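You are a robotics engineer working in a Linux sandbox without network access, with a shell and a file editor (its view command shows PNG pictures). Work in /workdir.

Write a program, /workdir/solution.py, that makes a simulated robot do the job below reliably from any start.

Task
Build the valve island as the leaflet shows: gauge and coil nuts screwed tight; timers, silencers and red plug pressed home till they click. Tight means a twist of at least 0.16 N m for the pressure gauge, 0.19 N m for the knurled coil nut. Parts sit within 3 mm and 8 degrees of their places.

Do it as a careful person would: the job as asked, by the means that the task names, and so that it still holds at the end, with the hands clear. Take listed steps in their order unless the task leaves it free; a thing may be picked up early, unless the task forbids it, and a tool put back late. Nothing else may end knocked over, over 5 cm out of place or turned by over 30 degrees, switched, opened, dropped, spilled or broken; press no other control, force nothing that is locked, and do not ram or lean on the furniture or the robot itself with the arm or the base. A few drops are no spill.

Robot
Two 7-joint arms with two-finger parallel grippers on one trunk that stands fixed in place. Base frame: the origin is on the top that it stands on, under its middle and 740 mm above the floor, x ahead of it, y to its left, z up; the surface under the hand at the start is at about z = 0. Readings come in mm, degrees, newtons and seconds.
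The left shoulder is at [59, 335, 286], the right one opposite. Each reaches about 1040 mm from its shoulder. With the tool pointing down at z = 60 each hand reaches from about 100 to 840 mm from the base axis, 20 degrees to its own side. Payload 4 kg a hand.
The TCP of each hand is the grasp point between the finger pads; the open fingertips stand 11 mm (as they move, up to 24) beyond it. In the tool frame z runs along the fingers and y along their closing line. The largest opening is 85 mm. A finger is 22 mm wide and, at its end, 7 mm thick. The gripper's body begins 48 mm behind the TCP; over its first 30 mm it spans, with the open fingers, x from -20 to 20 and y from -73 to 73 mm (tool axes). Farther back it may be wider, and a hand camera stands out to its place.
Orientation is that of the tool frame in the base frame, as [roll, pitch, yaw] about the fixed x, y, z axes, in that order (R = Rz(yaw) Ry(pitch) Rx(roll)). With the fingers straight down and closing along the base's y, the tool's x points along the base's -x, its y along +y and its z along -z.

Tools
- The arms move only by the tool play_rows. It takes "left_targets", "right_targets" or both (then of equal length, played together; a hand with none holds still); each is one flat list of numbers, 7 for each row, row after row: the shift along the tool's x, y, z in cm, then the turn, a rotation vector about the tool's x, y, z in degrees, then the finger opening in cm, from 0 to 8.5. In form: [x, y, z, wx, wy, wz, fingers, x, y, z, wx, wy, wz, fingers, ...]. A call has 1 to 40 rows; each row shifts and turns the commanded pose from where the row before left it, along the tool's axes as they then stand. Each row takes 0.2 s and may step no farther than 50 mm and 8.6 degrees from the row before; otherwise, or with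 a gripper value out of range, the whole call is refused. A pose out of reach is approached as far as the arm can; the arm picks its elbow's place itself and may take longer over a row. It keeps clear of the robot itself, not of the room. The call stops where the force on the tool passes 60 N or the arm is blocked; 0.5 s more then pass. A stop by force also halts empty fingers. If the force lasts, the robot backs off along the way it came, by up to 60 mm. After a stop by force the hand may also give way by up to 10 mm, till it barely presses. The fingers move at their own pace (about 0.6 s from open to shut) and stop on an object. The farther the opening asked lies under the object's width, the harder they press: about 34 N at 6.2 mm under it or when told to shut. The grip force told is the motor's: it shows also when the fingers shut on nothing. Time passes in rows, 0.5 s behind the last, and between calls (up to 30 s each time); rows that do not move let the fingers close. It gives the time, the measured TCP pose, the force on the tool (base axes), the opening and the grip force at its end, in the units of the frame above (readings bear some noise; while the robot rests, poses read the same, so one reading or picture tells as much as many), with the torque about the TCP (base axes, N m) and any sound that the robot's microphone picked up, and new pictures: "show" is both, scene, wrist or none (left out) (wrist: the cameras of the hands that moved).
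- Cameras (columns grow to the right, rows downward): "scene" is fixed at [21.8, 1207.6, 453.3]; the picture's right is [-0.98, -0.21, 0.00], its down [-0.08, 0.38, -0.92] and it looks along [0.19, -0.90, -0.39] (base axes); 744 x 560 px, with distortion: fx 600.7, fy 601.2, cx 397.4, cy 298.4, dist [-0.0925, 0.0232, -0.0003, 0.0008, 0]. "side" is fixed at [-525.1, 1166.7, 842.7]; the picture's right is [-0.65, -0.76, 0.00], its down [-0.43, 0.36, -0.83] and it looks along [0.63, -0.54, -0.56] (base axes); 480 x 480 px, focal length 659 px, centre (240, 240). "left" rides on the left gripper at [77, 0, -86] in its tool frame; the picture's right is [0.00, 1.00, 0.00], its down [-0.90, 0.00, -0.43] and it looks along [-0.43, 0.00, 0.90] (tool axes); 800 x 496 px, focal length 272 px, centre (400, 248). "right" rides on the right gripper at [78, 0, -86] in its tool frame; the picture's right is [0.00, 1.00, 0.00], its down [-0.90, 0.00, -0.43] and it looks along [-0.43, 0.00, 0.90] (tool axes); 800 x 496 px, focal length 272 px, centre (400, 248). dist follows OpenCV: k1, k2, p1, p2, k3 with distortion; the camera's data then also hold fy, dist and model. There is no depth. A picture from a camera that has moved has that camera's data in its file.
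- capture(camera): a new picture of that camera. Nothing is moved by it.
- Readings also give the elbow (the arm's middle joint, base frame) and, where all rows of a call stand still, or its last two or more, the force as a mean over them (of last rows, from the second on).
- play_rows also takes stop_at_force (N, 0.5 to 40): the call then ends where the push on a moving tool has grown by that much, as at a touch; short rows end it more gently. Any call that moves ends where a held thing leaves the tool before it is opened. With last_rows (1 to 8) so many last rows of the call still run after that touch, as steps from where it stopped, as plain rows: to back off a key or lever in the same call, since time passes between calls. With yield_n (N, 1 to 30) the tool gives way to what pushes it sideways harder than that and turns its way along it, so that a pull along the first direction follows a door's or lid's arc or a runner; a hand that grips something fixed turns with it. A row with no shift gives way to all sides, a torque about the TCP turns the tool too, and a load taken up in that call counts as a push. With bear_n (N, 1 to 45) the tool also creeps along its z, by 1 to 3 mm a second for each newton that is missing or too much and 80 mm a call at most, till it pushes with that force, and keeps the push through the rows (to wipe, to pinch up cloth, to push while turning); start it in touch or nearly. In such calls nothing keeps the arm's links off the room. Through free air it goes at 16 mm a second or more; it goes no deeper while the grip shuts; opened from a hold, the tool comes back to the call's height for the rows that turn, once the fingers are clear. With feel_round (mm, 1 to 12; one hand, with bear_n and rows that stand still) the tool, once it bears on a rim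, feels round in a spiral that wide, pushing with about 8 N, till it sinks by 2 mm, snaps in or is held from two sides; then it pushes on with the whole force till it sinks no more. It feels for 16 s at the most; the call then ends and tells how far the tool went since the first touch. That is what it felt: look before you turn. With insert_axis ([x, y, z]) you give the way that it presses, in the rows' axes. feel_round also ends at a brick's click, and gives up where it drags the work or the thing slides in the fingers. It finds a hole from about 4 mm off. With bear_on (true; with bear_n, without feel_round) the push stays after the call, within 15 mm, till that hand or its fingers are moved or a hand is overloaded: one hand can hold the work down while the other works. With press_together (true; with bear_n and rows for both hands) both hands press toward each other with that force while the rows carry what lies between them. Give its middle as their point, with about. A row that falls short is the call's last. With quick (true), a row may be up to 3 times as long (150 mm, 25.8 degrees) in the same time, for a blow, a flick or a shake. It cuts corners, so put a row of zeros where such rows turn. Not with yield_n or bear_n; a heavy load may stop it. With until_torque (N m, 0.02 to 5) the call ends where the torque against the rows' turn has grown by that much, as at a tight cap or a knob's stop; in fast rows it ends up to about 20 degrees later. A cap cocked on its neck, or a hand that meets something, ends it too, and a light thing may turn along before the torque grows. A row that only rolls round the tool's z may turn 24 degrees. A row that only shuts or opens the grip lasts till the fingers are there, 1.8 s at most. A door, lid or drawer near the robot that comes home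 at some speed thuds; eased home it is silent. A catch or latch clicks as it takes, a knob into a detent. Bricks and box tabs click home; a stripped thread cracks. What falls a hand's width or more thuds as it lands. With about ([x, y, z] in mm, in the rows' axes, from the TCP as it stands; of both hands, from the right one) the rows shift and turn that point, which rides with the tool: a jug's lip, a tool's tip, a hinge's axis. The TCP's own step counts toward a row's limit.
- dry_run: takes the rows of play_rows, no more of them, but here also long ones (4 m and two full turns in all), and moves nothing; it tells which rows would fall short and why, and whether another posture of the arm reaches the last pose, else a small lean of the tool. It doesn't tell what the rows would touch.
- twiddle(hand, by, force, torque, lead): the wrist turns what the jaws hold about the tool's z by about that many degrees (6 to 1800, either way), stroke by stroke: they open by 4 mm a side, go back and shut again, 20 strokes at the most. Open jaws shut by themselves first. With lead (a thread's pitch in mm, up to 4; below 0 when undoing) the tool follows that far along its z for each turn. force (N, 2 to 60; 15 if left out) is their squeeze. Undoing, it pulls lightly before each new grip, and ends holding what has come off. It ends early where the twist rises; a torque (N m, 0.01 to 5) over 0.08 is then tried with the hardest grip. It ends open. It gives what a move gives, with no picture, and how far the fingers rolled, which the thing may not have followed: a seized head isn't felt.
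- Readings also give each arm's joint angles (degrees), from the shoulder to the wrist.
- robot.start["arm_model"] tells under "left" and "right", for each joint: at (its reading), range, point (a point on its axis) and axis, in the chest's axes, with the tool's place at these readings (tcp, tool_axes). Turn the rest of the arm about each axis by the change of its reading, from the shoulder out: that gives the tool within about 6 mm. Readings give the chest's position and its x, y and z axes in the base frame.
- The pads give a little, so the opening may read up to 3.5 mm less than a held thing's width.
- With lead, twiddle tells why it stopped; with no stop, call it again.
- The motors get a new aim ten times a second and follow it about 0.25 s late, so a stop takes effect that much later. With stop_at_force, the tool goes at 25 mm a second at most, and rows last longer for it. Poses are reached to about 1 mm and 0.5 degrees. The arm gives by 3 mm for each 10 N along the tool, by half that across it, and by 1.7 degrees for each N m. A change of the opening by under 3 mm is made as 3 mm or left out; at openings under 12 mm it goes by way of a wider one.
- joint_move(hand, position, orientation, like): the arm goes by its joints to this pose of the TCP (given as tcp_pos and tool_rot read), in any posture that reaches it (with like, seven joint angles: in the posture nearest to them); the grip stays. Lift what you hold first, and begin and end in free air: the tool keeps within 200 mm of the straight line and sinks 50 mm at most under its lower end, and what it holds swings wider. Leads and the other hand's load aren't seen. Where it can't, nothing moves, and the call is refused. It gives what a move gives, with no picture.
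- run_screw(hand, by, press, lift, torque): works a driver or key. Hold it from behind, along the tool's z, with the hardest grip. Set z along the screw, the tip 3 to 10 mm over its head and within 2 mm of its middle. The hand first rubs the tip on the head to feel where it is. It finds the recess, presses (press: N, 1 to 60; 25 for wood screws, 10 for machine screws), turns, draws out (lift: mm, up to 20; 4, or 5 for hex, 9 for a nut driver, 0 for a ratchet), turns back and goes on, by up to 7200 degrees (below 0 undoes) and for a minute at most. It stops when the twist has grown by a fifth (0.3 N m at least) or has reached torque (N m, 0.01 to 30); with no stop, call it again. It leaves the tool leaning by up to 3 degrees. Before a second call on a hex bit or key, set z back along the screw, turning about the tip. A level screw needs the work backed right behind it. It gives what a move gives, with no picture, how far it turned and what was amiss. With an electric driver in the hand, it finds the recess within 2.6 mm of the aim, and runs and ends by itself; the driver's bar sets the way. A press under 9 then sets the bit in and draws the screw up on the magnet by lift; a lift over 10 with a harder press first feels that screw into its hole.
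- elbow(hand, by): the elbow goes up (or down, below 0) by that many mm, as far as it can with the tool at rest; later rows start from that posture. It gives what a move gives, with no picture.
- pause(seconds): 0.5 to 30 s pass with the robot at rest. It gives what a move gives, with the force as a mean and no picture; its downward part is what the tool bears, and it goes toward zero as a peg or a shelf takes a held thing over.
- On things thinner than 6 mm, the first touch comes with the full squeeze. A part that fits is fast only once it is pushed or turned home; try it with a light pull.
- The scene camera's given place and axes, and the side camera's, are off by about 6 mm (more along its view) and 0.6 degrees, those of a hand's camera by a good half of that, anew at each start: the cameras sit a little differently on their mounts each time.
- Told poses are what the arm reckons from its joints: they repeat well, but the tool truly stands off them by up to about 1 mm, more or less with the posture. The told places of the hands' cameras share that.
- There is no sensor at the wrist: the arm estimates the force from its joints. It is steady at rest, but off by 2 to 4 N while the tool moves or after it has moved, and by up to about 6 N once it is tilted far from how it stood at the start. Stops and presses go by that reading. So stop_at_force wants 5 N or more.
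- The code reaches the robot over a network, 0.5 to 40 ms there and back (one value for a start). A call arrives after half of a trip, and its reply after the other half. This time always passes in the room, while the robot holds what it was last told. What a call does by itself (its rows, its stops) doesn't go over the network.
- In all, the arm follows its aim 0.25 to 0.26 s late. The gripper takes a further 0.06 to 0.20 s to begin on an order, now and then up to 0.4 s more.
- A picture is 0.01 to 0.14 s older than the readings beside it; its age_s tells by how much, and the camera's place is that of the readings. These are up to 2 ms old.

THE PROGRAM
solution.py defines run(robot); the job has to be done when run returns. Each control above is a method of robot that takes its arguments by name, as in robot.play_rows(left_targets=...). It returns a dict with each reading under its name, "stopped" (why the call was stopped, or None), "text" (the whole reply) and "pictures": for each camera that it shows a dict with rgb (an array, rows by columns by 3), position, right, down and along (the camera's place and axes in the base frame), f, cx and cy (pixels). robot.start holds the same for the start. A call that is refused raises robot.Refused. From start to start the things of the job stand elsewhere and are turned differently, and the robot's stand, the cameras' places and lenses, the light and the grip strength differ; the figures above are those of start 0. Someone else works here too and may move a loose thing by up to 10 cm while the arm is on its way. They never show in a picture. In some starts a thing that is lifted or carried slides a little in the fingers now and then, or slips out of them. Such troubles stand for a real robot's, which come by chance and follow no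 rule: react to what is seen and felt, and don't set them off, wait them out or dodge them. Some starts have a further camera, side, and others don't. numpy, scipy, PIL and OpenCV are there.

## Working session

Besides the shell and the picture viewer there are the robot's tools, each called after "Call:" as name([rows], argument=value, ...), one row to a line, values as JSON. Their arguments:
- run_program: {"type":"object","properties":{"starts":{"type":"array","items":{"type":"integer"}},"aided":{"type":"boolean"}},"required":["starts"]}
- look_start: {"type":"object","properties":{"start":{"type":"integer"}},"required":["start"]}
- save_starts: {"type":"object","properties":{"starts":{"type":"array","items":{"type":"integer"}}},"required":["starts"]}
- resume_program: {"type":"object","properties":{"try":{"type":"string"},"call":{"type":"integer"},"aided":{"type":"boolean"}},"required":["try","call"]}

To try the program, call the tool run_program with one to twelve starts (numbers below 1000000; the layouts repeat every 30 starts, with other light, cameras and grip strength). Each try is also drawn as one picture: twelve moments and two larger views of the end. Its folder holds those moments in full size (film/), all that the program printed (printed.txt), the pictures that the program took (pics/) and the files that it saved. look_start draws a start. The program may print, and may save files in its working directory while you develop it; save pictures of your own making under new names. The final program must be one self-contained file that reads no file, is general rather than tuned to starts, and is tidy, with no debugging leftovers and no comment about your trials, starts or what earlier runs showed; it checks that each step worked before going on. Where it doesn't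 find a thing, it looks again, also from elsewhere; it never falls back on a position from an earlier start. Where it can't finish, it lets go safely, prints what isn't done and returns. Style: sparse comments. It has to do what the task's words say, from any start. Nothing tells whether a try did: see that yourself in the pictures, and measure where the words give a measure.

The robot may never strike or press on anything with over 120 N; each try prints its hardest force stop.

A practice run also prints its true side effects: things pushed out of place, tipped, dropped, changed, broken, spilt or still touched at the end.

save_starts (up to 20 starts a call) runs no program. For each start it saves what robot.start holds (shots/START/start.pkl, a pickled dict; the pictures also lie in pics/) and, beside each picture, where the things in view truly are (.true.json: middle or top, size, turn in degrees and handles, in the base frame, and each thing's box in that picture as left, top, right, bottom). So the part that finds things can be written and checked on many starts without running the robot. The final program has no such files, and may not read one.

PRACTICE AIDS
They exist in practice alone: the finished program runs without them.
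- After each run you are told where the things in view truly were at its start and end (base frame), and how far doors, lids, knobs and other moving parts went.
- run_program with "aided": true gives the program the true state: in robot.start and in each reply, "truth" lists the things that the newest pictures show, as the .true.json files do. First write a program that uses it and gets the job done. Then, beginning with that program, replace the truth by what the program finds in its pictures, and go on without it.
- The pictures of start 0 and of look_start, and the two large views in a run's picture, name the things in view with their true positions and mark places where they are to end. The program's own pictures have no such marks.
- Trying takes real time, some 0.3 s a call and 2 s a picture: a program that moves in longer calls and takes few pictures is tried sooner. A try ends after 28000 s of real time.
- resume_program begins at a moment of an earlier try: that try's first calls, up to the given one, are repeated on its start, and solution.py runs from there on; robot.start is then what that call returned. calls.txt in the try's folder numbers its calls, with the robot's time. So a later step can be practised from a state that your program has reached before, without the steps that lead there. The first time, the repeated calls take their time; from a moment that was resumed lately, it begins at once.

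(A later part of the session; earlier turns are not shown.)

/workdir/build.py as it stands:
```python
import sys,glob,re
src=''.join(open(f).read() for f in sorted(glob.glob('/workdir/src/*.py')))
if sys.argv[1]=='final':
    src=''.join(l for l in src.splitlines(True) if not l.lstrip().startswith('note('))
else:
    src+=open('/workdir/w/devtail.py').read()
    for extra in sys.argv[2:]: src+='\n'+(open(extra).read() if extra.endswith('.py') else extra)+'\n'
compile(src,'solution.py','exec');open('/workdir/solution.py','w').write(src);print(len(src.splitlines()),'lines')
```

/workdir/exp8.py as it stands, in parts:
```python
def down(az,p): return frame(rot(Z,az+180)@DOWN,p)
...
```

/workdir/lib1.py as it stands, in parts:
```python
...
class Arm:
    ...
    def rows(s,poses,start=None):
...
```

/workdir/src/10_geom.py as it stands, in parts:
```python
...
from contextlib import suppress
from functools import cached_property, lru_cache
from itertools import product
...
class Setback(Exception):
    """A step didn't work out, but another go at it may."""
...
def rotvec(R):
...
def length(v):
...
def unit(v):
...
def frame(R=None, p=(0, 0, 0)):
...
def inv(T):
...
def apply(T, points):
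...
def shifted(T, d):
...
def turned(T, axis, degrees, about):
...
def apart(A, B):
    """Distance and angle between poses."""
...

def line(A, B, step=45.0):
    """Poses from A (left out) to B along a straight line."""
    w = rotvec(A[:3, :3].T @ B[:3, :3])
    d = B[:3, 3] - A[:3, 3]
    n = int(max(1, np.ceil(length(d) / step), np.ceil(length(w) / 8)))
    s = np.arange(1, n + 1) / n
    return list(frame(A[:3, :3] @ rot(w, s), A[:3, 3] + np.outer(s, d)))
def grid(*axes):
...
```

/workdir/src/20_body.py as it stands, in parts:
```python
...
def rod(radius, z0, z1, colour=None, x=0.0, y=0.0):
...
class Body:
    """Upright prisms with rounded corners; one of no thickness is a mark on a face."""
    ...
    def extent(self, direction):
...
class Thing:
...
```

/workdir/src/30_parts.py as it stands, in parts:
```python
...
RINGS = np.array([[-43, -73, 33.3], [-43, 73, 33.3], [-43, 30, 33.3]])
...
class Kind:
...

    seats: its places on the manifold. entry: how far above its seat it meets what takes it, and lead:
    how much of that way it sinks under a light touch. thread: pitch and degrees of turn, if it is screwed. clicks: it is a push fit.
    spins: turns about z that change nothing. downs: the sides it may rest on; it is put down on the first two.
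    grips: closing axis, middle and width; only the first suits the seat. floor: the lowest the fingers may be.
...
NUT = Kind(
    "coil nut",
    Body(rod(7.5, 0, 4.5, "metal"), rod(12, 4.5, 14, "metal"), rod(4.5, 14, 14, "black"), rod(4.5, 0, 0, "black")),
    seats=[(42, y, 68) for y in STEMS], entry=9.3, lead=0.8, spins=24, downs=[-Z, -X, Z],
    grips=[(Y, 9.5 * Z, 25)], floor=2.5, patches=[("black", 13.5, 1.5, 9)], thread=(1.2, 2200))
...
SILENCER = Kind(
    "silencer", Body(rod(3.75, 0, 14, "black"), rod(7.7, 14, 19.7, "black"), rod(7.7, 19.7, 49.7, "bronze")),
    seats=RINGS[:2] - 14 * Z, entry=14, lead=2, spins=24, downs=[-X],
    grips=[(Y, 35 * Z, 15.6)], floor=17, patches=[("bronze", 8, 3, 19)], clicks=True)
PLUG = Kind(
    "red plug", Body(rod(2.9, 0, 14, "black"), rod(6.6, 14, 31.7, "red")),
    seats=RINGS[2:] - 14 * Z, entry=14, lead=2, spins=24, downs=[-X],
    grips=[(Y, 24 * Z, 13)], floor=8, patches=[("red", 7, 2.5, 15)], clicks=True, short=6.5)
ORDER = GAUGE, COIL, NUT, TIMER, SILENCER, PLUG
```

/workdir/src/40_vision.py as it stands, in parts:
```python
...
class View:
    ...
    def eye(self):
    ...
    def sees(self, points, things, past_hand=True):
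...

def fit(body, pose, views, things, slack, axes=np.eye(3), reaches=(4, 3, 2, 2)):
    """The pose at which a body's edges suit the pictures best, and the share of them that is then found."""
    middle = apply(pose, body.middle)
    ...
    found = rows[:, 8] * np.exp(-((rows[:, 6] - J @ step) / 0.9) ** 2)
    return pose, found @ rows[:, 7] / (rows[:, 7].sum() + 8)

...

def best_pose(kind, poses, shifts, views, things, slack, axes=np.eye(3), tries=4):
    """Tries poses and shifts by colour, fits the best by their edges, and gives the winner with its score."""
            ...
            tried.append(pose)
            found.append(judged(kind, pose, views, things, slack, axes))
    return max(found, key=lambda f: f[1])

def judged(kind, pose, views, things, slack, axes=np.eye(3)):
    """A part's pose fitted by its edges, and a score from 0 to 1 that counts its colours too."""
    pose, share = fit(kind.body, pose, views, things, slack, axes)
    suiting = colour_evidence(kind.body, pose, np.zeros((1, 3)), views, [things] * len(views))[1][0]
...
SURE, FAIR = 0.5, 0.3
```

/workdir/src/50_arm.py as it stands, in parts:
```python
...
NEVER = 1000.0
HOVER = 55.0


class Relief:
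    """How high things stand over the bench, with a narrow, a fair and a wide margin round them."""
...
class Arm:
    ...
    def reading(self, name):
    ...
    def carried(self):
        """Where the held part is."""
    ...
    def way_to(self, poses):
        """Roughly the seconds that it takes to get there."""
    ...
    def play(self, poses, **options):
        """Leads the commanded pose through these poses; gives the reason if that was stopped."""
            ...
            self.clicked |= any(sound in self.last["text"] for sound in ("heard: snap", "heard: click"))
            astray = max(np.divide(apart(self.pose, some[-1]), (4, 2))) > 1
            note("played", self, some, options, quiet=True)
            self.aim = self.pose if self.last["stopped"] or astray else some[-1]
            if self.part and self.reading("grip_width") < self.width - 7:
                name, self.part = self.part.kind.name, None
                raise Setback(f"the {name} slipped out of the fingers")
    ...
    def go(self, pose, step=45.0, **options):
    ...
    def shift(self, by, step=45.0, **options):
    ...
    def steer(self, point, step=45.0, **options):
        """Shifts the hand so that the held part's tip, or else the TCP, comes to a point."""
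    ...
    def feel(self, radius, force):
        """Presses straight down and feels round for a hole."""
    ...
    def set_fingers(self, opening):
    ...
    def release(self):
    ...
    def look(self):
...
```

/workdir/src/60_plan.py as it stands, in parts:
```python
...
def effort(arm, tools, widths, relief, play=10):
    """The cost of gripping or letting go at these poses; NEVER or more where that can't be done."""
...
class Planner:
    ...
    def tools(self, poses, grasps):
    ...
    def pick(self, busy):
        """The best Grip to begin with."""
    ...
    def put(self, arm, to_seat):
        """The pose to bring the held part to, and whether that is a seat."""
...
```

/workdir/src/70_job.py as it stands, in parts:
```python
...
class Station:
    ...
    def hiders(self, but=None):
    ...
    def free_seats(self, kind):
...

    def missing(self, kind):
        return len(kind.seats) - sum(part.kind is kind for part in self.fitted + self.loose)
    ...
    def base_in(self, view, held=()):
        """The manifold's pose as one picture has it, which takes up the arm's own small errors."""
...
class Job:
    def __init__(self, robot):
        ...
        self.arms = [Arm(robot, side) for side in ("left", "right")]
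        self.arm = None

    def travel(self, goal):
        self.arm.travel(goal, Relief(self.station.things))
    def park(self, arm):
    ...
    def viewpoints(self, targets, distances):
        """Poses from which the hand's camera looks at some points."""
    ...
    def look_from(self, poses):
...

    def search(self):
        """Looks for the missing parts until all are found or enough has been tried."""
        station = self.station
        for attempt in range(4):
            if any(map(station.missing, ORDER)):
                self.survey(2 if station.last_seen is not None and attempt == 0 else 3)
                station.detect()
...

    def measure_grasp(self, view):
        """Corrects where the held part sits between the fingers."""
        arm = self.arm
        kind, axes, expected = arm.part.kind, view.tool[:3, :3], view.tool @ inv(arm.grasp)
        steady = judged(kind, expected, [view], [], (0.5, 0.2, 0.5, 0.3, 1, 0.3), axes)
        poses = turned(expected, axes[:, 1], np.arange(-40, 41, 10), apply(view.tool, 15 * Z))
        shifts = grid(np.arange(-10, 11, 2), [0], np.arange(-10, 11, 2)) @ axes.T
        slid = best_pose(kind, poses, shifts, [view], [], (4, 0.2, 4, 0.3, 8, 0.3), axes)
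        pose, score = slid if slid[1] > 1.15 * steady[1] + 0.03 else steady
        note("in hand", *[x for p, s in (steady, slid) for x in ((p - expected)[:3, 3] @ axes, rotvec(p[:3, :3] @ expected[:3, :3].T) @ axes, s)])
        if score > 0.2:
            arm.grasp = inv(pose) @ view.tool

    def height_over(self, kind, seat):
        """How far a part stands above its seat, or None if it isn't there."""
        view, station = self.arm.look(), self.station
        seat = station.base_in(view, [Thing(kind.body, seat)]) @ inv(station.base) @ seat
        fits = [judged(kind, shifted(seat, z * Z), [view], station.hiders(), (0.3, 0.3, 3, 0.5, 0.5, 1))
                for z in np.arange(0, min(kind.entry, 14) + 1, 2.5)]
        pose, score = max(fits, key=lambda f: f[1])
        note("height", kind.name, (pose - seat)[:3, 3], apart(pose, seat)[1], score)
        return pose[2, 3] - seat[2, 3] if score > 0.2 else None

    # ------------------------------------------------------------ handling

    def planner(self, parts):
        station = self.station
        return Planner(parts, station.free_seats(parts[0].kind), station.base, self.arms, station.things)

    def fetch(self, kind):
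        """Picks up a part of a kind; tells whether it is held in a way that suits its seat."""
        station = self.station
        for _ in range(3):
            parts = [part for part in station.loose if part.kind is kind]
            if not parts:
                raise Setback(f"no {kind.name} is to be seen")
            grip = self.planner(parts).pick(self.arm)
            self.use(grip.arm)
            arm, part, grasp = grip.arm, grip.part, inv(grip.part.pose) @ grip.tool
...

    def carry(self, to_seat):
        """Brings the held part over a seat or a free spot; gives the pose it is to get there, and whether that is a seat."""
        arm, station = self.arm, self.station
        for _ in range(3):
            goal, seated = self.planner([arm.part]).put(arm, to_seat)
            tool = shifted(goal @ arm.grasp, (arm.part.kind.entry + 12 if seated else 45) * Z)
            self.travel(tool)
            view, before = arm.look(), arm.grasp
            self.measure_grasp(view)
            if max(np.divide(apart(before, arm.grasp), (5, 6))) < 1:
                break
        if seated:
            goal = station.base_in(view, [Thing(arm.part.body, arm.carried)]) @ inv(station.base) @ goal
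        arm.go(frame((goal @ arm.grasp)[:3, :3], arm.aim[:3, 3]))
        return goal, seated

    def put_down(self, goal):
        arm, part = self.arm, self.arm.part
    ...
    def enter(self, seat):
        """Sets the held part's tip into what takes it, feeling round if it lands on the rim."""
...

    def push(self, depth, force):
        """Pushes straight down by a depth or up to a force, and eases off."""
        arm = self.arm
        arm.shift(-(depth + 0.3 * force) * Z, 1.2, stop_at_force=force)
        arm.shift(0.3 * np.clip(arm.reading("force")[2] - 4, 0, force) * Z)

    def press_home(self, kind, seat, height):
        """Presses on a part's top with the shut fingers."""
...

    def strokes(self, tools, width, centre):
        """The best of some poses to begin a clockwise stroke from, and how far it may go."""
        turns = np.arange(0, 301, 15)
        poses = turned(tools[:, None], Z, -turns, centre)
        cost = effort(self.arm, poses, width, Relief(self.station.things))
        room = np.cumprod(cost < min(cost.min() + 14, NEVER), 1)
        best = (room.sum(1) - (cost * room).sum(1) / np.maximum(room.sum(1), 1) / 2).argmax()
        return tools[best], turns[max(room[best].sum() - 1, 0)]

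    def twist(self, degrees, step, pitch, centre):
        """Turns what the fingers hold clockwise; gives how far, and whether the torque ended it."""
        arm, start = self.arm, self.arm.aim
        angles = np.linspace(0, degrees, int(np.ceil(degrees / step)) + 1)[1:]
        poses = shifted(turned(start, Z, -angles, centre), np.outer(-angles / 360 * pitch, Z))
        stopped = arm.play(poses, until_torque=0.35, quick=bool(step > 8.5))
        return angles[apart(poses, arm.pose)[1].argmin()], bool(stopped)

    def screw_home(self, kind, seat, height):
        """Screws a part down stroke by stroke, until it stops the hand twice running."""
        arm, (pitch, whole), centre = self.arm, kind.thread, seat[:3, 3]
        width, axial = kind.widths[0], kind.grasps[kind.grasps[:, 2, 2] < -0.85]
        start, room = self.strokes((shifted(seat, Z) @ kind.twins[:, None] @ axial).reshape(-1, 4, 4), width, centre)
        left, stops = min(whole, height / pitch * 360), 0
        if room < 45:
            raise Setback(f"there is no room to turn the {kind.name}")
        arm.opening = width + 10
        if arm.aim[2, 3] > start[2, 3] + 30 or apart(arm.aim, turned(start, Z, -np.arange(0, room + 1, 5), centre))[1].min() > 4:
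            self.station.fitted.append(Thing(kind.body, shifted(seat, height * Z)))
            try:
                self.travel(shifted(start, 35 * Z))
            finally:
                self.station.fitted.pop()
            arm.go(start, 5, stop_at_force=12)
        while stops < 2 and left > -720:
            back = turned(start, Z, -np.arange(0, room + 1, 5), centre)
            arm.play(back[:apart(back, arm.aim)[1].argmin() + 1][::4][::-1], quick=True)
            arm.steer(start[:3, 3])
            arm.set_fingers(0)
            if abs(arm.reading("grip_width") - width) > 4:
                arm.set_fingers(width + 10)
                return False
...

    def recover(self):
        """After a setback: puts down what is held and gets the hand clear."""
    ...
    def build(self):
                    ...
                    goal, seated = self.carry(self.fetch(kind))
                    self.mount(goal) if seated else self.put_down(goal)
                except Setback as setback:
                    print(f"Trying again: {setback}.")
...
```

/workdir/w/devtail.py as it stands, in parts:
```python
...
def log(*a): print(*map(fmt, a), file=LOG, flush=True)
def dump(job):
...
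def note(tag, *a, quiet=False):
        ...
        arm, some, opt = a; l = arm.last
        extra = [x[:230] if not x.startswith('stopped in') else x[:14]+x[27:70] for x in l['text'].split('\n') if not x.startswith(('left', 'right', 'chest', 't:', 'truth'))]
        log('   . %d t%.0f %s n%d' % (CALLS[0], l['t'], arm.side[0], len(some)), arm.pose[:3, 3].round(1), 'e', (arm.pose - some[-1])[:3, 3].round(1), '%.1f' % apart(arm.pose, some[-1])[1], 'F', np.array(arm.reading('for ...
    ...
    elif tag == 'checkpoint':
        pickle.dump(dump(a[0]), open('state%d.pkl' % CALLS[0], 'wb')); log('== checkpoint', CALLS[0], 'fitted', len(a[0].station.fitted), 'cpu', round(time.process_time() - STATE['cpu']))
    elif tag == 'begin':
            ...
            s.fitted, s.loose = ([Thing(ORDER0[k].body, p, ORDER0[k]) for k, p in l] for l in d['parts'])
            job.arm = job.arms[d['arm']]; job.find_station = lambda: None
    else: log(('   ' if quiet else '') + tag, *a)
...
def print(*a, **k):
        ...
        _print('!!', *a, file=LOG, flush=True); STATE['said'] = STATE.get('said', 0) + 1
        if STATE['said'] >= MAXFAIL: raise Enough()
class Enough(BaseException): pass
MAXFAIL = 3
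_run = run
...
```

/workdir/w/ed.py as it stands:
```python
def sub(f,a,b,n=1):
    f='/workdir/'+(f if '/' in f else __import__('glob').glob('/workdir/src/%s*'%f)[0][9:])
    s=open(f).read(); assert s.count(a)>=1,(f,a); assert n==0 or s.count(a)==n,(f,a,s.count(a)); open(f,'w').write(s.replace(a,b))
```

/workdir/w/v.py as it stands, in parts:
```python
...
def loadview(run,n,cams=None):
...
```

```bash
cd /workdir && python - <<'E'
exec(open('w/ed.py').read())
sub('30','''Body(rod(3.75, 0, 14, "black"), rod(7.7, 14, 19.7, "black"), rod(7.7, 19.7, 49.7, "bronze")),
    seats=RINGS[:2] - 14 * Z, entry=14,''','''Body(rod(3.75, 0, 14, "black"), rod(7.8, 14, 19.7, "black"), rod(7.5, 19.7, 48.7, "bronze")),
    seats=RINGS[:2] - 12 * Z, entry=12,''')
sub('30','grips=[(Y, 35 * Z, 15.6)], floor=17','grips=[(Y, 35 * Z, 15.4)], floor=15')
sub('30','''Body(rod(2.9, 0, 14, "black"), rod(6.6, 14, 31.7, "red")),
    seats=RINGS[2:] - 14 * Z, entry=14,''','''Body(rod(2.8, 0, 14, "black"), rod(6.5, 14, 31.7, "red")),
    seats=RINGS[2:] - 12 * Z, entry=12,''')
sub('30','grips=[(Y, 24 * Z, 13)], floor=8','grips=[(Y, 24 * Z, 13.4)], floor=9')
sub('30','short=6.5','short=5')
sub('30','''    seats: its places on the manifold. entry: how far above its seat it meets what takes it, and lead:
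    how much of that way it sinks under a light touch. thread: pitch and degrees of turn, if it is screwed. clicks: it is a push fit.
''','''    seats: its places on the manifold. entry: how far above its seat it meets what takes it.
    lead: how much of that way it sinks under a light touch. short: how much of it the fingers can't follow.
    thread: pitch and degrees of turn, if it is screwed. clicks: it is a push fit.
''')
sub('40','''def fit(body, pose, views, things, slack, axes=np.eye(3), reaches=(4, 3, 2, 2)):
    """The pose at which a body's edges suit the pictures best, and the share of them that is then found."""''','''def fit(body, pose, views, things, slack, axes=np.eye(3), reaches=(4, 3, 2, 2), doubt=8):
    """The pose at which a body's edges suit the pictures best, and the share found of them and of some doubt."""''')
sub('40','(rows[:, 7].sum() + 8)','(rows[:, 7].sum() + doubt)')
sub('40','axes=np.eye(3), tries=4):','tries=4, **options):')
sub('40','found.append(judged(kind, pose, views, things, slack, axes))','found.append(judged(kind, pose, views, things, slack, **options))')
sub('40','def judged(kind, pose, views, things, slack, axes=np.eye(3)):','def judged(kind, pose, views, things, slack, **options):')
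sub('40','fit(kind.body, pose, views, things, slack, axes)','fit(kind.body, pose, views, things, slack, **options)')
sub('50','''            astray = max(np.divide(apart(self.pose, some[-1]), (4, 2))) > 1
''','''            astray = max(np.divide(apart(self.pose, some[-1]), (4, 2))) > 1 + 0.15 * length(self.reading("force"))
''')
sub('50','''        self.aim = self.pose

    def set_f''','''        self.aim = shifted(self.pose, -GIVE * max(self.reading("force")[2], 0) * Z)

    def set_f''')
sub('50','HOVER = 55.0\n','HOVER = 55.0\nGIVE = 0.4\n')
s=open('src/70_job.py').read()
a=s.index('    def measure_grasp'); b=s.index('    # ------------------------------------------------------------ handling')
s=s[:a]+'''    def measure_grasp(self, view):
        """Corrects where the held part sits between the fingers; tells whether it has slid."""
        arm = self.arm
        kind, tool, expected = arm.part.kind, view.tool[:3, :3], view.tool @ inv(arm.grasp)
        was_up = expected[:3, :3] @ arm.part.pose[2, :3]
        level = unit(np.cross(tool[:, 1], was_up))
        axes = np.column_stack([level, tool[:, 1], np.cross(level, tool[:, 1])])
        fits = [judged(kind, shifted(expected, x * level), [view], [], (1, 0.2, 0.4, 0.3, 1, 0.3), axes=axes, doubt=200)
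                for x in (0, -2.5, 2.5)]
        steady = max(fits, key=lambda f: f[1] / (1 + 0.03 * apart(f[0], expected)[0]))
        poses = turned(expected, tool[:, 1], np.arange(-40, 41, 10), apply(view.tool, 15 * Z))
        shifts = grid(np.arange(-10, 11, 2), [0], np.arange(-10, 11, 2)) @ tool.T
        slid = best_pose(kind, poses, shifts, [view], [], (3, 0.2, 3, 0.3, 6, 0.3), axes=tool, doubt=200)
        pose, score = slid if slid[1] > 1.3 * steady[1] + 0.01 else steady
        note("in hand", *[x for p, s in (steady, slid) for x in ((p - expected)[:3, 3] @ tool, rotvec(p[:3, :3] @ expected[:3, :3].T) @ tool, 100 * s)], "SLID" * (pose is slid[0]))
        arm.grasp = inv(pose) @ view.tool
        return max(np.divide(apart(pose, expected), (6, 6))) > 1

    def height_over(self, kind, seat):
        """How far a part stands above its seat, or None if it isn't there from here or from elsewhere."""
        station, views = self.station, [self.arm.look()]
        for again in (True, False):
            local = station.base_in(views[-1], [Thing(kind.body, seat)]) @ inv(station.base) @ seat
            fits = [judged(kind, shifted(local, z * Z), views[-1:], station.hiders(), (0.3, 0.3, 3, 0.5, 0.5, 1))
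                    for z in np.arange(0, min(kind.entry, 14) + 1, 2.5)]
            pose, score = max(fits, key=lambda f: f[1])
            note("height", kind.name, (pose - local)[:3, 3], apart(pose, local)[1], score)
            if score > FAIR:
                return pose[2, 3] - local[2, 3]
            if again:
                points = apply(seat, kind.body.cloud)
                poses = self.viewpoints([points.mean(0)], (170, 230))
                seen = [View(self.arm.camera, pose, self.arm.opening).sees(points, station.hiders()).mean() for pose in poses]
                views += self.look_from(poses[np.argsort(0.01 * self.arm.way_to(poses) - seen)[:1]])

'''+s[b:]
a=s.index('    def carry'); b=s.index('    def put_down')
s=s[:a]+'''    def carry(self, to_seat):
        """Brings the held part over a seat or a free spot; gives the pose it is to get there, and whether that is a seat."""
        arm, station = self.arm, self.station
        for _ in range(3):
            goal, seated = self.planner([arm.part]).put(arm, to_seat)
            self.travel(shifted(goal @ arm.grasp, (arm.part.kind.entry + 12 if seated else 45) * Z))
            view = arm.look()
            if not self.measure_grasp(view):
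                break
            to_seat = False
        if seated:
            goal = station.base_in(view, [Thing(arm.part.body, arm.carried)]) @ inv(station.base) @ goal
        arm.go(frame((goal @ arm.grasp)[:3, :3], arm.aim[:3, 3]))
        return goal, seated

'''+s[b:]
a=s.index('    def push'); b=s.index('    def press_home')
s=s[:a]+'''    def push(self, depth, force):
        """Pushes straight down by a depth, and on up to a force; then eases off."""
        arm = self.arm
        if not arm.go(shifted(arm.pose, -(depth + GIVE * force) * Z), 1.3, stop_at_force=force):
            arm.go(arm.pose)

'''+s[b:]
a=s.index('    def strokes'); b=s.index('    def recover')
s=s[:a]+'''    def strokes(self, tools, width, centre):
        """The best of some poses to begin a clockwise stroke from, and how far it may go."""
        turns = np.arange(0, 301, 15)
        cost = effort(self.arm, turned(tools[:, None], Z, -turns, centre), width, Relief(self.station.things))
        room = np.cumprod(cost < min(cost.min() + 14, NEVER), 1)
        merit = room.sum(1) * (1 + 0.3 * leans_alike(tools, self.arm.aim)) - (cost * room).sum(1) / np.maximum(room.sum(1), 1) / 2
        return tools[merit.argmax()], turns[max(room[merit.argmax()].sum() - 1, 0)]

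    def twist(self, degrees, step, pitch, centre):
        """Shuts the fingers and turns them clockwise; gives how far, and whether the torque ended it."""
        arm, self.arm.opening = self.arm, 0
        angles = np.linspace(0, degrees, int(np.ceil(degrees / step)) + 1)
        poses = shifted(turned(arm.aim, Z, -angles, centre), np.outer(-angles / 360 * pitch, Z))
        stopped = arm.play(poses, until_torque=0.35, quick=bool(step > 8.5))
        return angles[apart(poses, arm.pose)[1].argmin()], bool(stopped)

    def screw_home(self, kind, seat, left):
        """Screws a part down stroke by stroke, till it stops the hand twice running or the fingers slip round it."""
        arm, pitch, centre = self.arm, kind.thread[0], seat[:3, 3]
        width, axial = kind.widths[0], kind.grasps[kind.grasps[:, 2, 2] < -0.85]
        start, room = self.strokes((shifted(seat, Z) @ kind.twins[:, None] @ axial).reshape(-1, 4, 4), width, centre)
        if room < 45:
            raise Setback(f"there is no room to turn the {kind.name}")
        arc, stops, arm.opening = turned(start, Z, -np.arange(0, room + 1, 5), centre), 0, width + 10
        if arm.aim[2, 3] > start[2, 3] + 15 or apart(arm.aim, arc)[1].min() > 6:
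            arm.travel(shifted(start, 35 * Z), Relief(self.station.things + [Thing(kind.body, shifted(seat, kind.entry * Z))]))
            arm.go(start, 5, stop_at_force=12)
        while stops < 2 and left > -500:
            arm.play([arm.aim, *arc[:apart(arc, arm.aim)[1].argmin() + 1][::4][::-1]], quick=True)
            if length((arm.pose - start)[:2, 3]) > 1.5:
                arm.steer(start[:3, 3])
            fast = not stops and (kind is NUT or left > room + 250)
            turned_by, stopped = self.twist(room if not stops else min(room, 120), 24 if fast else 7.5, pitch, centre)
            held = abs(arm.reading("grip_width") - width) < 4
            left, stops, arm.opening = left - turned_by, (stops * (turned_by < 45) + 1) * stopped, width + 10
            note("stroke", turned_by, stopped, left, arm.reading("wrist_torque"), arm.reading("finger_force"))
            if not held:
                break
        arm.set_fingers(width + 10)
        return held

    def mount(self, seat):
        """Sets the held part on its seat and lets go; gives the degrees that it still has to be turned."""
        arm, kind = self.arm, self.arm.part.kind
        self.enter(seat)
        arm.clicked, left = False, kind.thread and kind.thread[1]
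        if kind.thread:
            left -= self.twist(self.strokes(arm.aim[None], arm.width, seat[:3, 3])[1], 8, kind.thread[0], seat[:3, 3])[0]
        elif kind.short:
            arm.steer(seat[:3, 3] + kind.short * Z, 1.3, stop_at_force=8)
        elif kind.clicks:
            self.push(arm.carried[2, 3] - seat[2, 3], 28)
            if not arm.clicked and arm.carried[2, 3] > seat[2, 3] + 4:
                arm.feel(3, 25)
        note("let go at", arm.carried[2, 3] - seat[2, 3], arm.clicked)
        arm.release()
        return left

    def fasten(self, kind, seat, left):
        """Screws or presses home a part that stands on its seat, and looks whether it is down."""
        arm, station, presses = self.arm, self.station, 0
        station.last_seen = seat[:3, 3]
        for _ in range(4):
            fast = self.screw_home(kind, seat, left) if kind.thread else arm.clicked or presses > 1 or not kind.clicks
            if arm.aim[2, 3] < (seat @ arm.grasp)[2, 3] + 30:
                arm.shift(HOVER * Z)
            height = self.height_over(kind, seat)
            if height is None:
                raise Setback(f"the {kind.name} didn't stay on its seat")
            if fast and height < 3:
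                station.fitted.append(Thing(kind.body, seat, kind))
                station.last_seen = None
                return
            if kind.thread:
                left = height / kind.thread[0] * 360
            else:
                self.press_home(kind, seat, height)
                presses += 1
        raise Setback(f"the {kind.name} doesn't go home")

'''+s[b:]
s=s.replace('''                    self.mount(goal) if seated else self.put_down(goal)
                except Setback as setback:''','''                    if seated:
                        self.fasten(kind, goal, self.mount(goal))
                    else:
                        self.put_down(goal)
                except Setback as setback:''')
open('src/70_job.py','w').write(s)
sub('10','''def line(A''','''def leans_alike(A, B):
    """Whether poses differ only by a turn about the vertical."""
    return length(A[..., 2, :3] - B[..., 2, :3]) < 0.08


def line(A''')
sub('w/devtail.py',"x[:230] if not x.startswith('stopped in') else x[:14]+x[27:70] for x","x[:200] if not x.startswith('stopped in') else 'STOP ' + x.split('): ')[-1][:36] for x")
sub('w/devtail.py',"MAXFAIL = 3","MAXFAIL = 4")
E
cat > w/t_hand.py <<'E'
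exec(open('/workdir/w/v.py').read())
VERBOSE=1
class A: pass
for r in sys.argv[1:]:
    L=open(f'runs/{r}/log.txt').read().split('\n'); last=None
    for i,l in enumerate(L):
        if l.startswith('confirm'): last=int([x for x in L[:i] if x.startswith('view')][-1].split()[1])
        if 'truth in hand' in l:
            n=int(L[i-1].split()[1]); v=loadview(r,n); h=held(v); c=loadview(r,last)
            j=Job.__new__(Job); j.arm=a=A(); a.grasp=v.d['held'][1]
            a.part=min([p for p in station(c.d).loose if p.kind is h.kind],key=lambda p:length(p.middle-c.tool[:3,3]))
            print(n,h.kind.name[:8],end=' '); j.measure_grasp(v)
E
python w/t_hand.py 014_start24 014_start22 | tr -d ' ' | sed 's/inhand/ /;s/\]\([0-9]\)/] \1/g;s/\([0-9]\)\[/\1  [/g'
```

```text
11pressure [-0.35,0.22,0.45][-0.23,0.48,0.06] 24.99  [0.48,-0.04,8.86][0.03,10.84,-0.01] 15.00
14coil [-0.73,0.19,0.46][0.04,-0.04,0.25] 21.11  [-2.94,0.18,3.28][0.02,3.36,0.23] 14.36
17coil [0.06,0.08,0.06][0.07,-0.1,-0.02] 21.63  [-6.46,0.13,11.36][0.07,-15.28,0.01] 11.87
20coil [0.13,0.18,-0.51][-0.22,0.48,0.19] 17.99  [-2.14,-0.15,-2.08][-0.05,29.24,-0.11] 9.89
23coilnut [0.87,0.24,-0.96][0.12,-0.31,-0.04] 20.02  [-1.55,0.04,1.76][0.04,-4.07,-0.02] 17.38
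29coilnut [0.8,0.24,-0.71][0.1,0.43,-0.03] 18.91  [0.85,0.23,-0.75][0.08,0.69,-0.02] 18.61
33coilnut [-0.09,0.01,-0.5][-0.1,0.01,0.03] 17.12  [-6.22,-0.07,5.22][-0.02,-9.93,0.01] 11.76
35coilnut [0.44,0.16,-0.2][-0.01,0.63,0.0] 18.29  [-0.03,0.13,0.63][-0.0,0.9,-0.0] 17.54
38timer [0.53,0.27,-0.27][0.17,0.39,0.09] 19.76  [0.62,0.28,-0.39][0.16,0.39,0.1] 19.87
41timer [-0.21,0.12,-0.04][0.02,-0.14,0.03] 18.60  [-0.52,0.12,0.46][-0.02,-0.0,0.06] 18.39
44timer [-0.05,0.22,-0.06][-0.17,0.47,0.2] 18.11  [-6.78,0.09,6.36][-0.06,-1.92,0.12] 15.15
47silencer [-0.26,0.08,1.16][0.01,2.64,0.1] 16.09  [-2.96,0.04,-0.86][0.01,-13.26,-0.02] 12.84
49silencer [-0.15,0.18,0.14][0.17,0.25,0.17] 15.94  [-8.77,-0.01,10.42][0.04,-4.04,0.05] 11.35
53silencer [0.56,0.32,-0.46][0.06,1.27,0.21] 16.97  [-2.44,0.11,4.5][0.01,-0.12,0.05] 17.71
55silencer [0.16,0.25,0.21][-0.09,-0.09,0.16] 13.01  [-8.41,0.31,11.89][0.01,-21.92,-0.01] 13.32
59redplug [-1.22,0.26,0.04][0.03,1.52,0.05] 11.32  [-2.36,0.25,2.09][0.04,1.01,0.06] 11.01
61redplug [-0.04,0.17,0.17][-0.02,-0.15,0.02] 12.50  [-3.12,-0.05,7.33][-0.02,11.64,0.02] 10.68
11pressure [0.26,0.07,0.23][0.02,3.69,-0.0] 15.18  [2.23,0.02,-12.73][0.06,-6.08,0.0] 8.13
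14coil [0.28,0.08,0.07][0.08,-0.39,-0.02] 22.39  [0.06,0.09,-1.37][0.01,2.38,-0.05] 16.67
17coil [-0.22,0.08,0.08][0.13,-0.05,0.03] 18.66  [0.76,0.08,-4.28][0.1,9.33,0.04] 9.91
20coil [-0.04,0.04,-0.38][0.03,-0.05,-0.1] 23.10  [-0.54,0.1,-0.73][0.0,1.14,-0.03] 16.49
23coilnut [0.32,-0.03,-0.25][0.03,0.31,-0.01] 16.21  [-0.33,-0.02,1.38][0.08,2.5,-0.03] 15.01
26coilnut [1.31,0.23,0.16][0.01,1.31,0.0] 16.56  [-2.85,0.02,2.69][0.01,-6.62,0.0] 18.31
29coilnut [-0.46,0.02,-0.18][0.02,-0.19,0.01] 14.18  [-3.94,0.03,2.08][-0.03,-7.13,-0.01] 16.57
32timer [0.53,0.17,0.15][-0.03,0.22,0.08] 18.31  [0.42,0.17,0.36][-0.04,0.4,0.09] 18.23
35timer [0.25,0.06,-0.48][0.19,-0.09,-0.07] 21.38  [0.33,0.07,-0.63][0.18,-0.14,-0.06] 21.48
38timer [0.18,0.03,0.11][0.12,0.36,-0.06] 22.54  [0.07,0.02,0.28][0.14,0.4,-0.08] 22.41
45silencer [0.37,0.13,0.06][-0.05,0.46,0.08] 11.02  [-3.98,-0.04,7.31][0.03,-4.67,-0.05] 10.76
49silencer [0.16,0.09,-0.3][-0.0,0.96,-0.07] 5.51  [-9.41,0.07,9.73][0.0,-2.69,-0.07] 6.26
50silencer [-0.26,0.04,0.47][0.0,-1.57,-0.06] 6.66  [-4.35,0.04,7.83][0.0,-7.96,-0.07] 4.82
52silencer [0.17,0.31,0.2][-0.11,-1.02,0.11] 17.13  [3.12,0.34,-2.39][-0.13,18.73,0.18] 13.67
56redplug [0.23,-0.16,0.1][0.03,-0.09,-0.11] 16.85  [-0.66,0.34,0.82][-0.03,-31.15,0.19] 15.94
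58redplug [-2.11,0.16,1.86][0.08,-0.27,0.08] 8.47  [2.76,0.14,10.07][0.06,15.37,0.05] 10.13
59redplug [1.65,0.02,-2.1][0.03,0.07,0.02] 10.75  [0.63,-0.06,1.0][0.03,1.6,0.02] 10.12
```

```bash
cd /workdir && python - <<'E'
exec(open('w/ed.py').read())
sub('30','entry=12, lead=2, spins=24, downs=[-X],\n    grips=[(Y, 35','entry=12, lead=5, spins=24, downs=[-X],\n    grips=[(Y, 35')
sub('30','entry=12, lead=2,','entry=12, lead=4,')
sub('70','''            if arm.aim[2, 3] < (seat @ arm.grasp)[2, 3] + 30:
''','''            if arm.aim[2, 3] < seat[2, 3] + kind.body.extent(Z) + 35:
''')
sub('70','''    def search(self):
        """Looks for the missing parts until all are found or enough has been tried."""
        station = self.station
        for attempt in range(4):
            if any(map(station.missing, ORDER)):
''','''    def search(self, *kinds):
        """Looks for the missing parts until all are found or enough has been tried."""
        station = self.station
        for attempt in range(4):
            if any(map(station.missing, kinds)):
''')
sub('70','''    def missing(self, kind):''','''    def at_hand(self, kind):
        return [part for part in self.loose if part.kind is kind]

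    def missing(self, kind):''')
sub('70','''            parts = [part for part in station.loose if part.kind is kind]
            if not parts:
                raise Setback(f"no {kind.name} is to be seen")
            grip = self.planner(parts).pick(self.arm)
''','''            grip = self.planner(station.at_hand(kind)).pick(self.arm)
''')
s=open('src/70_job.py').read()
a=s.index('    def recover')
s=s[:a]+'''    def advance(self, kind):
        """Brings a part of a kind to its seat, or a step nearer."""
        station = self.station
        if station.last_seen is not None or not station.at_hand(kind):
            self.search(kind)
        if station.at_hand(kind):
            goal, seated = self.carry(self.fetch(kind))
            return self.fasten(kind, goal, self.mount(goal)) if seated else self.put_down(goal)
        for seat in station.free_seats(kind):
            if self.height_over(kind, seat) is not None:
                self.arm.clicked = False
                return self.fasten(kind, seat, 360)
        raise Setback(f"no {kind.name} is to be seen")

    def get_clear(self):
        """Puts down what the hand holds, and lifts it out of the work."""
        arm = self.arm
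        if arm and arm.part:
            self.put_down(self.carry(False)[0])
        elif arm and arm.aim[2, 3] < 125:
            arm.shift(HOVER * Z)

    def persist(self, step, done, tries):
        """Repeats a step until something is done; tells whether that came about."""
        for _ in range(tries):
            note("checkpoint", self)
            if done():
                break
            try:
                if self.arm and self.arm.part:
                    self.get_clear()
                step()
            except self.troubles as trouble:
                print(f"Trying again: {trouble}.")
                with suppress(*self.troubles):
                    self.get_clear()
        return done()

    def build(self):
        station = self.station
        if self.persist(self.find_station, lambda: self.arm and self.arm.camera.calibrated, 3):
            self.search(*ORDER)
            for kind in ORDER:
                if not self.persist(partial(self.advance, kind), lambda: not len(station.free_seats(kind)), 9 + 4 * len(kind.seats)):
                    break

    def finish(self):
        """Takes both hands clear, and says what isn't done."""
        for arm in self.arms:
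            with suppress(*self.troubles):
                if arm.part:
                    arm.shift(-arm.aim[2, 3] * Z, 5, stop_at_force=6)
                    arm.release()
                self.park(arm)
        for kind in ORDER:
            count = len(kind.seats) - sum(part.kind is kind for part in self.station.fitted)
            if count:
                print(f"Not done: {count} of {len(kind.seats)}, {kind.name}.")


def run(robot):
    job = Job(robot)
    note("begin", job)
    try:
        job.build()
    finally:
        job.finish()
'''
s=s.replace('''        self.arm = None

    def travel''','''        self.arm, self.troubles = None, (Setback, robot.Refused)

    def travel''')
open('src/70_job.py','w').write(s)
sub('10','import cached_property, lru_cache','import cached_property, lru_cache, partial')
sub('w/devtail.py','''        pickle.dump(dump(a[0]), open('state%d.pkl' % CALLS[0], 'wb')); log(''','''        if STATE.get('cp') == CALLS[0]: return
        STATE['cp'] = CALLS[0]; pickle.dump(dump(a[0]), open('state%d.pkl' % CALLS[0], 'wb')); log(''')
sub('w/devtail.py','''if STATE['said'] >= MAXFAIL: raise Enough()''','''if STATE['said'] == MAXFAIL and 'Not done' not in a[0]: raise Enough()''')
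sub('w/devtail.py','''; job.find_station = lambda: None''','')
E
python build.py dev
```

```text
1535 lines
```

Call:
run_program(starts=[2,17,12,8], aided=true)

```text
start 2: the program crashed; ended at 709 s after 338 calls; force stops 0; side effects: none; picture: runs/015_start2/film.png
truly, at the start (base frame, mm): black solenoid coil middle [264.0, 320.0, 18.0], turned -18.0 degrees; black solenoid coil middle [424.0, 329.0, 18.0], turned 3.0 degrees; black solenoid coil middle [401.0, 621.0, 18.0], turned 132.0 degrees; bronze silencer middle [336.0, 785.0, 8.0], turned 168.0 degrees; bronze silencer middle [412.0, 447.0, 8.0], turned 33.0 degrees; red blanking plug middle [478.0, 635.0, 7.0], turned 121.0 degrees; pressure gauge middle [143.0, 611.0, 19.0], turned 119.0 degrees; knurled coil nut middle [392.0, 410.0, 7.0], turned 102.0 degrees; yellow cycle timer middle [187.0, 689.0, 15.0], turned 18.0 degrees; knurled coil nut middle [294.0, 403.0, 7.0], turned -110.0 degrees; yellow cycle timer middle [385.0, 541.0, 15.0], turned 175.0 degrees; knurled coil nut middle [114.0, 504.0, 7.0], turned -122.0 degrees; yellow cycle timer middle [218.0, 396.0, 15.0], turned -40.0 degrees; large red gauge cup middle [392.0, 116.0, 38.0], turned -90.0 degrees; grey console deck middle [393.0, -40.0, 5.0], turned -90.0 degrees; leaflet middle [614.0, -40.0, 133.0], turned -90.0 degrees
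truly, at the end (base frame, mm): black solenoid coil middle [286.0, 565.0, 50.0], turned -90.0 degrees; black solenoid coil middle [287.0, 509.0, 50.0], turned -90.0 degrees; black solenoid coil middle [286.0, 621.0, 50.0], turned -90.0 degrees; bronze silencer middle [433.0, 376.0, 8.0], turned 122.0 degrees; bronze silencer middle [217.0, 638.0, 46.0], turned -167.0 degrees; red blanking plug middle [478.0, 635.0, 7.0], turned 121.0 degrees; pressure gauge middle [217.0, 545.0, 45.0], turned 133.0 degrees; knurled coil nut middle [302.0, 509.0, 75.0], turned -146.0 degrees; yellow cycle timer middle [270.0, 621.0, 67.0], turned 90.0 degrees; knurled coil nut middle [302.0, 565.0, 75.0], turned -90.0 degrees; yellow cycle timer middle [271.0, 509.0, 67.0], turned -90.0 degrees; knurled coil nut middle [302.0, 621.0, 75.0], turned -85.0 degrees; yellow cycle timer middle [270.0, 565.0, 67.0], turned -90.0 degrees; leaflet middle [453.0, -725.0, 133.0], turned -90.0 degrees; clamp sleeve middle [314.0, -285.0, 30.0], turned -90.0 degrees
solution.py:901: RuntimeWarning: Mean of empty slice.
  chosen = [length(points - points.mean(0)).argmax()]
  ret = um.true_divide(
Not done: 1 of 2, silencer.
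Not done: 1 of 1, red plug.
Traceback (most recent call last):
  File "solution.py", line 1533, in run
    try: _run(Counted(robot))
         ~~~~^^^^^^^^^^^^^^^^
  File "solution.py", line 1467, in run
    job.build()
    ~~~~~~~~~^^
  File "solution.py", line 1446, in build
    if not self.persist(partial(self.advance, kind), lambda: not len(station.free_seats(kind)), 9 + 4 * len(kind.seats)):
           ~~~~~~~~~~~~^^^^^^^^^^^^^^^^^^^^^^^^^^^^^^^^^^^^^^^^^^^^^^^^^^^^^^^^^^^^^^^^^^^^^^^^^^^^^^^^^^^^^^^^^^^^^^^^^
  File "solution.py", line 1434, in persist
    step()
    ~~~~^^
  File "solution.py", line 1409, in advance
    goal, seated = self.carry(self.fetch(kind))
                              ~~~~~~~~~~^^^^^^
  File "solution.py", line 1230, in fetch
    self.use(grip.arm)
    ~~~~~~~~^^^^^^^^^^
  File "solution.py", line 1080, in use
    self.calibrate()
    ~~~~~~~~~~~~~~^^
  File "solution.py", line 1120, in calibrate
    views = self.look_from(poses[spread_out(np.hstack([(poses @ camera.mount)[:, :3, 3], 100 * poses[:, :3, 0]]), 6 if first else 4)])
                                 ~~~~~~~~~~^^^^^^^^^^^^^^^^^^^^^^^^^^^^^^^^^^^^^^^^^^^^^^^^^^^^^^^^^^^^^^^^^^^^^^^^^^^^^^^^^^^^^^^^^
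  File "solution.py", line 901, in spread_out
    chosen = [length(points - points.mean(0)).argmax()]
              ~~~~~~~~~~~~~~~~~~~~~~~~~~~~~~~~~~~~~~^^
ValueError: attempt to get argmax of an empty sequence

start 17: the program ran to its end; ended at 77 s after 29 calls; force stops 0; side effects: none; picture: runs/015_start17/film.png
truly, at the start (base frame, mm): black solenoid coil middle [311.0, 306.0, 18.0], turned 9.0 degrees; black solenoid coil middle [402.0, 218.0, 18.0], turned -101.0 degrees; black solenoid coil middle [246.0, 15.0, 18.0], turned 126.0 degrees; bronze silencer middle [117.0, 138.0, 8.0], turned -157.0 degrees; bronze silencer middle [124.0, 440.0, 8.0], turned 177.0 degrees; red blanking plug middle [279.0, 435.0, 7.0], turned 100.0 degrees; pressure gauge middle [175.0, 446.0, 20.0], turned 180.0 degrees; knurled coil nut middle [407.0, 11.0, 7.0], turned -25.0 degrees; yellow cycle timer middle [292.0, 136.0, 15.0], turned 132.0 degrees; knurled coil nut middle [281.0, -65.0, 7.0], turned -81.0 degrees; yellow cycle timer middle [236.0, 328.0, 15.0], turned -1.0 degrees; knurled coil nut middle [288.0, 200.0, 7.0], turned 139.0 degrees; yellow cycle timer middle [193.0, -48.0, 15.0], turned 15.0 degrees; brass thumb nut middle [342.0, -100.0, 7.0], turned 180.0 degrees; brass anvil middle [281.0, -115.0, 8.0], turned -90.0 degrees; datum ball middle [342.0, -162.0, 22.0], turned 180.0 degrees
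truly, at the end (base frame, mm): black solenoid coil middle [311.0, 306.0, 18.0], turned 9.0 degrees; black solenoid coil middle [402.0, 218.0, 18.0], turned -101.0 degrees; black solenoid coil middle [246.0, 15.0, 18.0], turned 126.0 degrees; bronze silencer middle [117.0, 138.0, 8.0], turned -157.0 degrees; bronze silencer middle [124.0, 440.0, 8.0], turned 177.0 degrees; red blanking plug middle [279.0, 435.0, 7.0], turned 100.0 degrees; pressure gauge middle [175.0, 446.0, 20.0], turned 180.0 degrees; knurled coil nut middle [407.0, 11.0, 7.0], turned -25.0 degrees; yellow cycle timer middle [292.0, 136.0, 15.0], turned 132.0 degrees; knurled coil nut middle [281.0, -65.0, 7.0], turned -81.0 degrees; yellow cycle timer middle [236.0, 328.0, 15.0], turned -1.0 degrees; knurled coil nut middle [288.0, 200.0, 7.0], turned 139.0 degrees; yellow cycle timer middle [193.0, -48.0, 15.0], turned 15.0 degrees; blue riser middle [165.0, -132.0, 32.0], turned -90.0 degrees; blue riser middle [220.0, -132.0, 32.0], turned -90.0 degrees; brass anvil middle [281.0, -115.0, 8.0], turned -90.0 degrees
Trying again: the right hand didn't get to its place.
Trying again: the right hand didn't get to its place.
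Trying again: the right hand didn't get to its place.
Trying again: the right hand didn't get to its place.
Not done: 1 of 1, pressure gauge.
Not done: 3 of 3, coil.
Not done: 3 of 3, coil nut.
Not done: 3 of 3, timer.
Not done: 2 of 2, silencer.
Not done: 1 of 1, red plug.

start 12: the program ran to its end; ended at 75 s after 30 calls; force stops 0; side effects: none; picture: runs/015_start12/film.png
truly, at the start (base frame, mm): black solenoid coil middle [33.0, 604.0, 18.0], turned -74.0 degrees; black solenoid coil middle [350.0, 488.0, 18.0], turned -75.0 degrees; black solenoid coil middle [48.0, 488.0, 18.0], turned -149.0 degrees; bronze silencer middle [184.0, 395.0, 8.0], turned 140.0 degrees; bronze silencer middle [420.0, 470.0, 8.0], turned 79.0 degrees; red blanking plug middle [129.0, 669.0, 7.0], turned -108.0 degrees; pressure gauge middle [371.0, 602.0, 19.0], turned 89.0 degrees; knurled coil nut middle [348.0, 367.0, 7.0], turned 144.0 degrees; yellow cycle timer middle [227.0, 331.0, 15.0], turned -99.0 degrees; knurled coil nut middle [149.0, 328.0, 7.0], turned -101.0 degrees; yellow cycle timer middle [410.0, 362.0, 15.0], turned -74.0 degrees; knurled coil nut middle [5.0, 240.0, 7.0], turned 106.0 degrees; yellow cycle timer middle [399.0, 554.0, 15.0], turned 31.0 degrees; large red gauge cup middle [342.0, 66.0, 38.0], turned -90.0 degrees; datum ball middle [342.0, 138.0, 22.0], turned 180.0 degrees; brass anvil middle [281.0, 115.0, 8.0], turned -90.0 degrees
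truly, at the end (base frame, mm): black solenoid coil middle [33.0, 604.0, 18.0], turned -74.0 degrees; black solenoid coil middle [350.0, 488.0, 18.0], turned -75.0 degrees; black solenoid coil middle [48.0, 488.0, 18.0], turned -149.0 degrees; bronze silencer middle [184.0, 395.0, 8.0], turned 140.0 degrees; bronze silencer middle [420.0, 470.0, 8.0], turned 79.0 degrees; red blanking plug middle [129.0, 669.0, 7.0], turned -108.0 degrees; pressure gauge middle [371.0, 602.0, 19.0], turned 89.0 degrees; knurled coil nut middle [348.0, 367.0, 7.0], turned 144.0 degrees; yellow cycle timer middle [227.0, 331.0, 15.0], turned -99.0 degrees; knurled coil nut middle [149.0, 328.0, 7.0], turned -101.0 degrees; yellow cycle timer middle [410.0, 362.0, 15.0], turned -74.0 degrees; knurled coil nut middle [5.0, 240.0, 7.0], turned 106.0 degrees; yellow cycle timer middle [399.0, 554.0, 15.0], turned 31.0 degrees; leaflet middle [564.0, 515.0, 133.0], turned -90.0 degrees; clamp sleeve middle [264.0, -335.0, 30.0], turned -90.0 degrees; brass thumb nut middle [342.0, 200.0, 7.0], turned 180.0 degrees
Trying again: there is no way to take the pressure gauge where it lies.
Trying again: there is no way to take the pressure gauge where it lies.
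Trying again: there is no way to take the pressure gauge where it lies.
Trying again: there is no way to take the pressure gauge where it lies.
Not done: 1 of 1, pressure gauge.
Not done: 3 of 3, coil.
Not done: 3 of 3, coil nut.
Not done: 3 of 3, timer.
Not done: 2 of 2, silencer.
Not done: 1 of 1, red plug.

start 8: the program ran to its end; ended at 518 s after 239 calls; force stops 0; side effects: none; picture: runs/015_start8/film.png
truly, at the start (base frame, mm): black solenoid coil middle [442.0, 266.0, 18.0], turned 85.0 degrees; black solenoid coil middle [474.0, -77.0, 18.0], turned -177.0 degrees; black solenoid coil middle [449.0, 85.0, 18.0], turned -136.0 degrees; bronze silencer middle [178.0, 397.0, 8.0], turned -139.0 degrees; bronze silencer middle [344.0, 183.0, 8.0], turned -107.0 degrees; red blanking plug middle [467.0, 374.0, 7.0], turned 164.0 degrees; pressure gauge middle [130.0, 264.0, 19.0], turned 170.0 degrees; knurled coil nut middle [130.0, 185.0, 7.0], turned -62.0 degrees; yellow cycle timer middle [113.0, -52.0, 15.0], turned -37.0 degrees; knurled coil nut middle [372.0, -30.0, 7.0], turned -158.0 degrees; yellow cycle timer middle [245.0, -22.0, 15.0], turned 6.0 degrees; knurled coil nut middle [402.0, 154.0, 7.0], turned -59.0 degrees; yellow cycle timer middle [97.0, 127.0, 15.0], turned 5.0 degrees; brass thumb nut middle [392.0, -150.0, 7.0], turned 180.0 degrees; leaflet middle [614.0, 165.0, 133.0], turned -90.0 degrees; brass anvil middle [331.0, -165.0, 8.0], turned -90.0 degrees
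truly, at the end (base frame, mm): black solenoid coil middle [286.0, 221.0, 50.0], turned -90.0 degrees; black solenoid coil middle [286.0, 165.0, 50.0], turned -91.0 degrees; black solenoid coil middle [286.0, 109.0, 50.0], turned -90.0 degrees; bronze silencer middle [178.0, 397.0, 8.0], turned -139.0 degrees; bronze silencer middle [344.0, 183.0, 8.0], turned -107.0 degrees; red blanking plug middle [467.0, 374.0, 7.0], turned 164.0 degrees; pressure gauge middle [217.0, 145.0, 45.0], turned -64.0 degrees; knurled coil nut middle [130.0, 185.0, 7.0], turned -62.0 degrees; yellow cycle timer middle [113.0, -52.0, 15.0], turned -37.0 degrees; knurled coil nut middle [302.0, 165.0, 75.0], turned 141.0 degrees; yellow cycle timer middle [245.0, -22.0, 15.0], turned 6.0 degrees; knurled coil nut middle [393.0, 159.0, 7.0], turned -38.0 degrees; yellow cycle timer middle [97.0, 127.0, 15.0], turned 5.0 degrees; small green gauge cup middle [392.0, -596.0, 38.0], turned -90.0 degrees; clamp sleeve middle [314.0, -630.0, 30.0], turned -90.0 degrees; grey console deck middle [393.0, -440.0, 5.0], turned -90.0 degrees
Trying again: there is no room to press the coil.
Trying again: the coil doesn't find its way in.
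Trying again: the coil nut slipped out of the fingers.
Trying again: the coil nut didn't stay on its seat.
Not done: 3 of 3, coil nut.
Not done: 3 of 3, timer.
Not done: 2 of 2, silencer.
Not done: 1 of 1, red plug.
```

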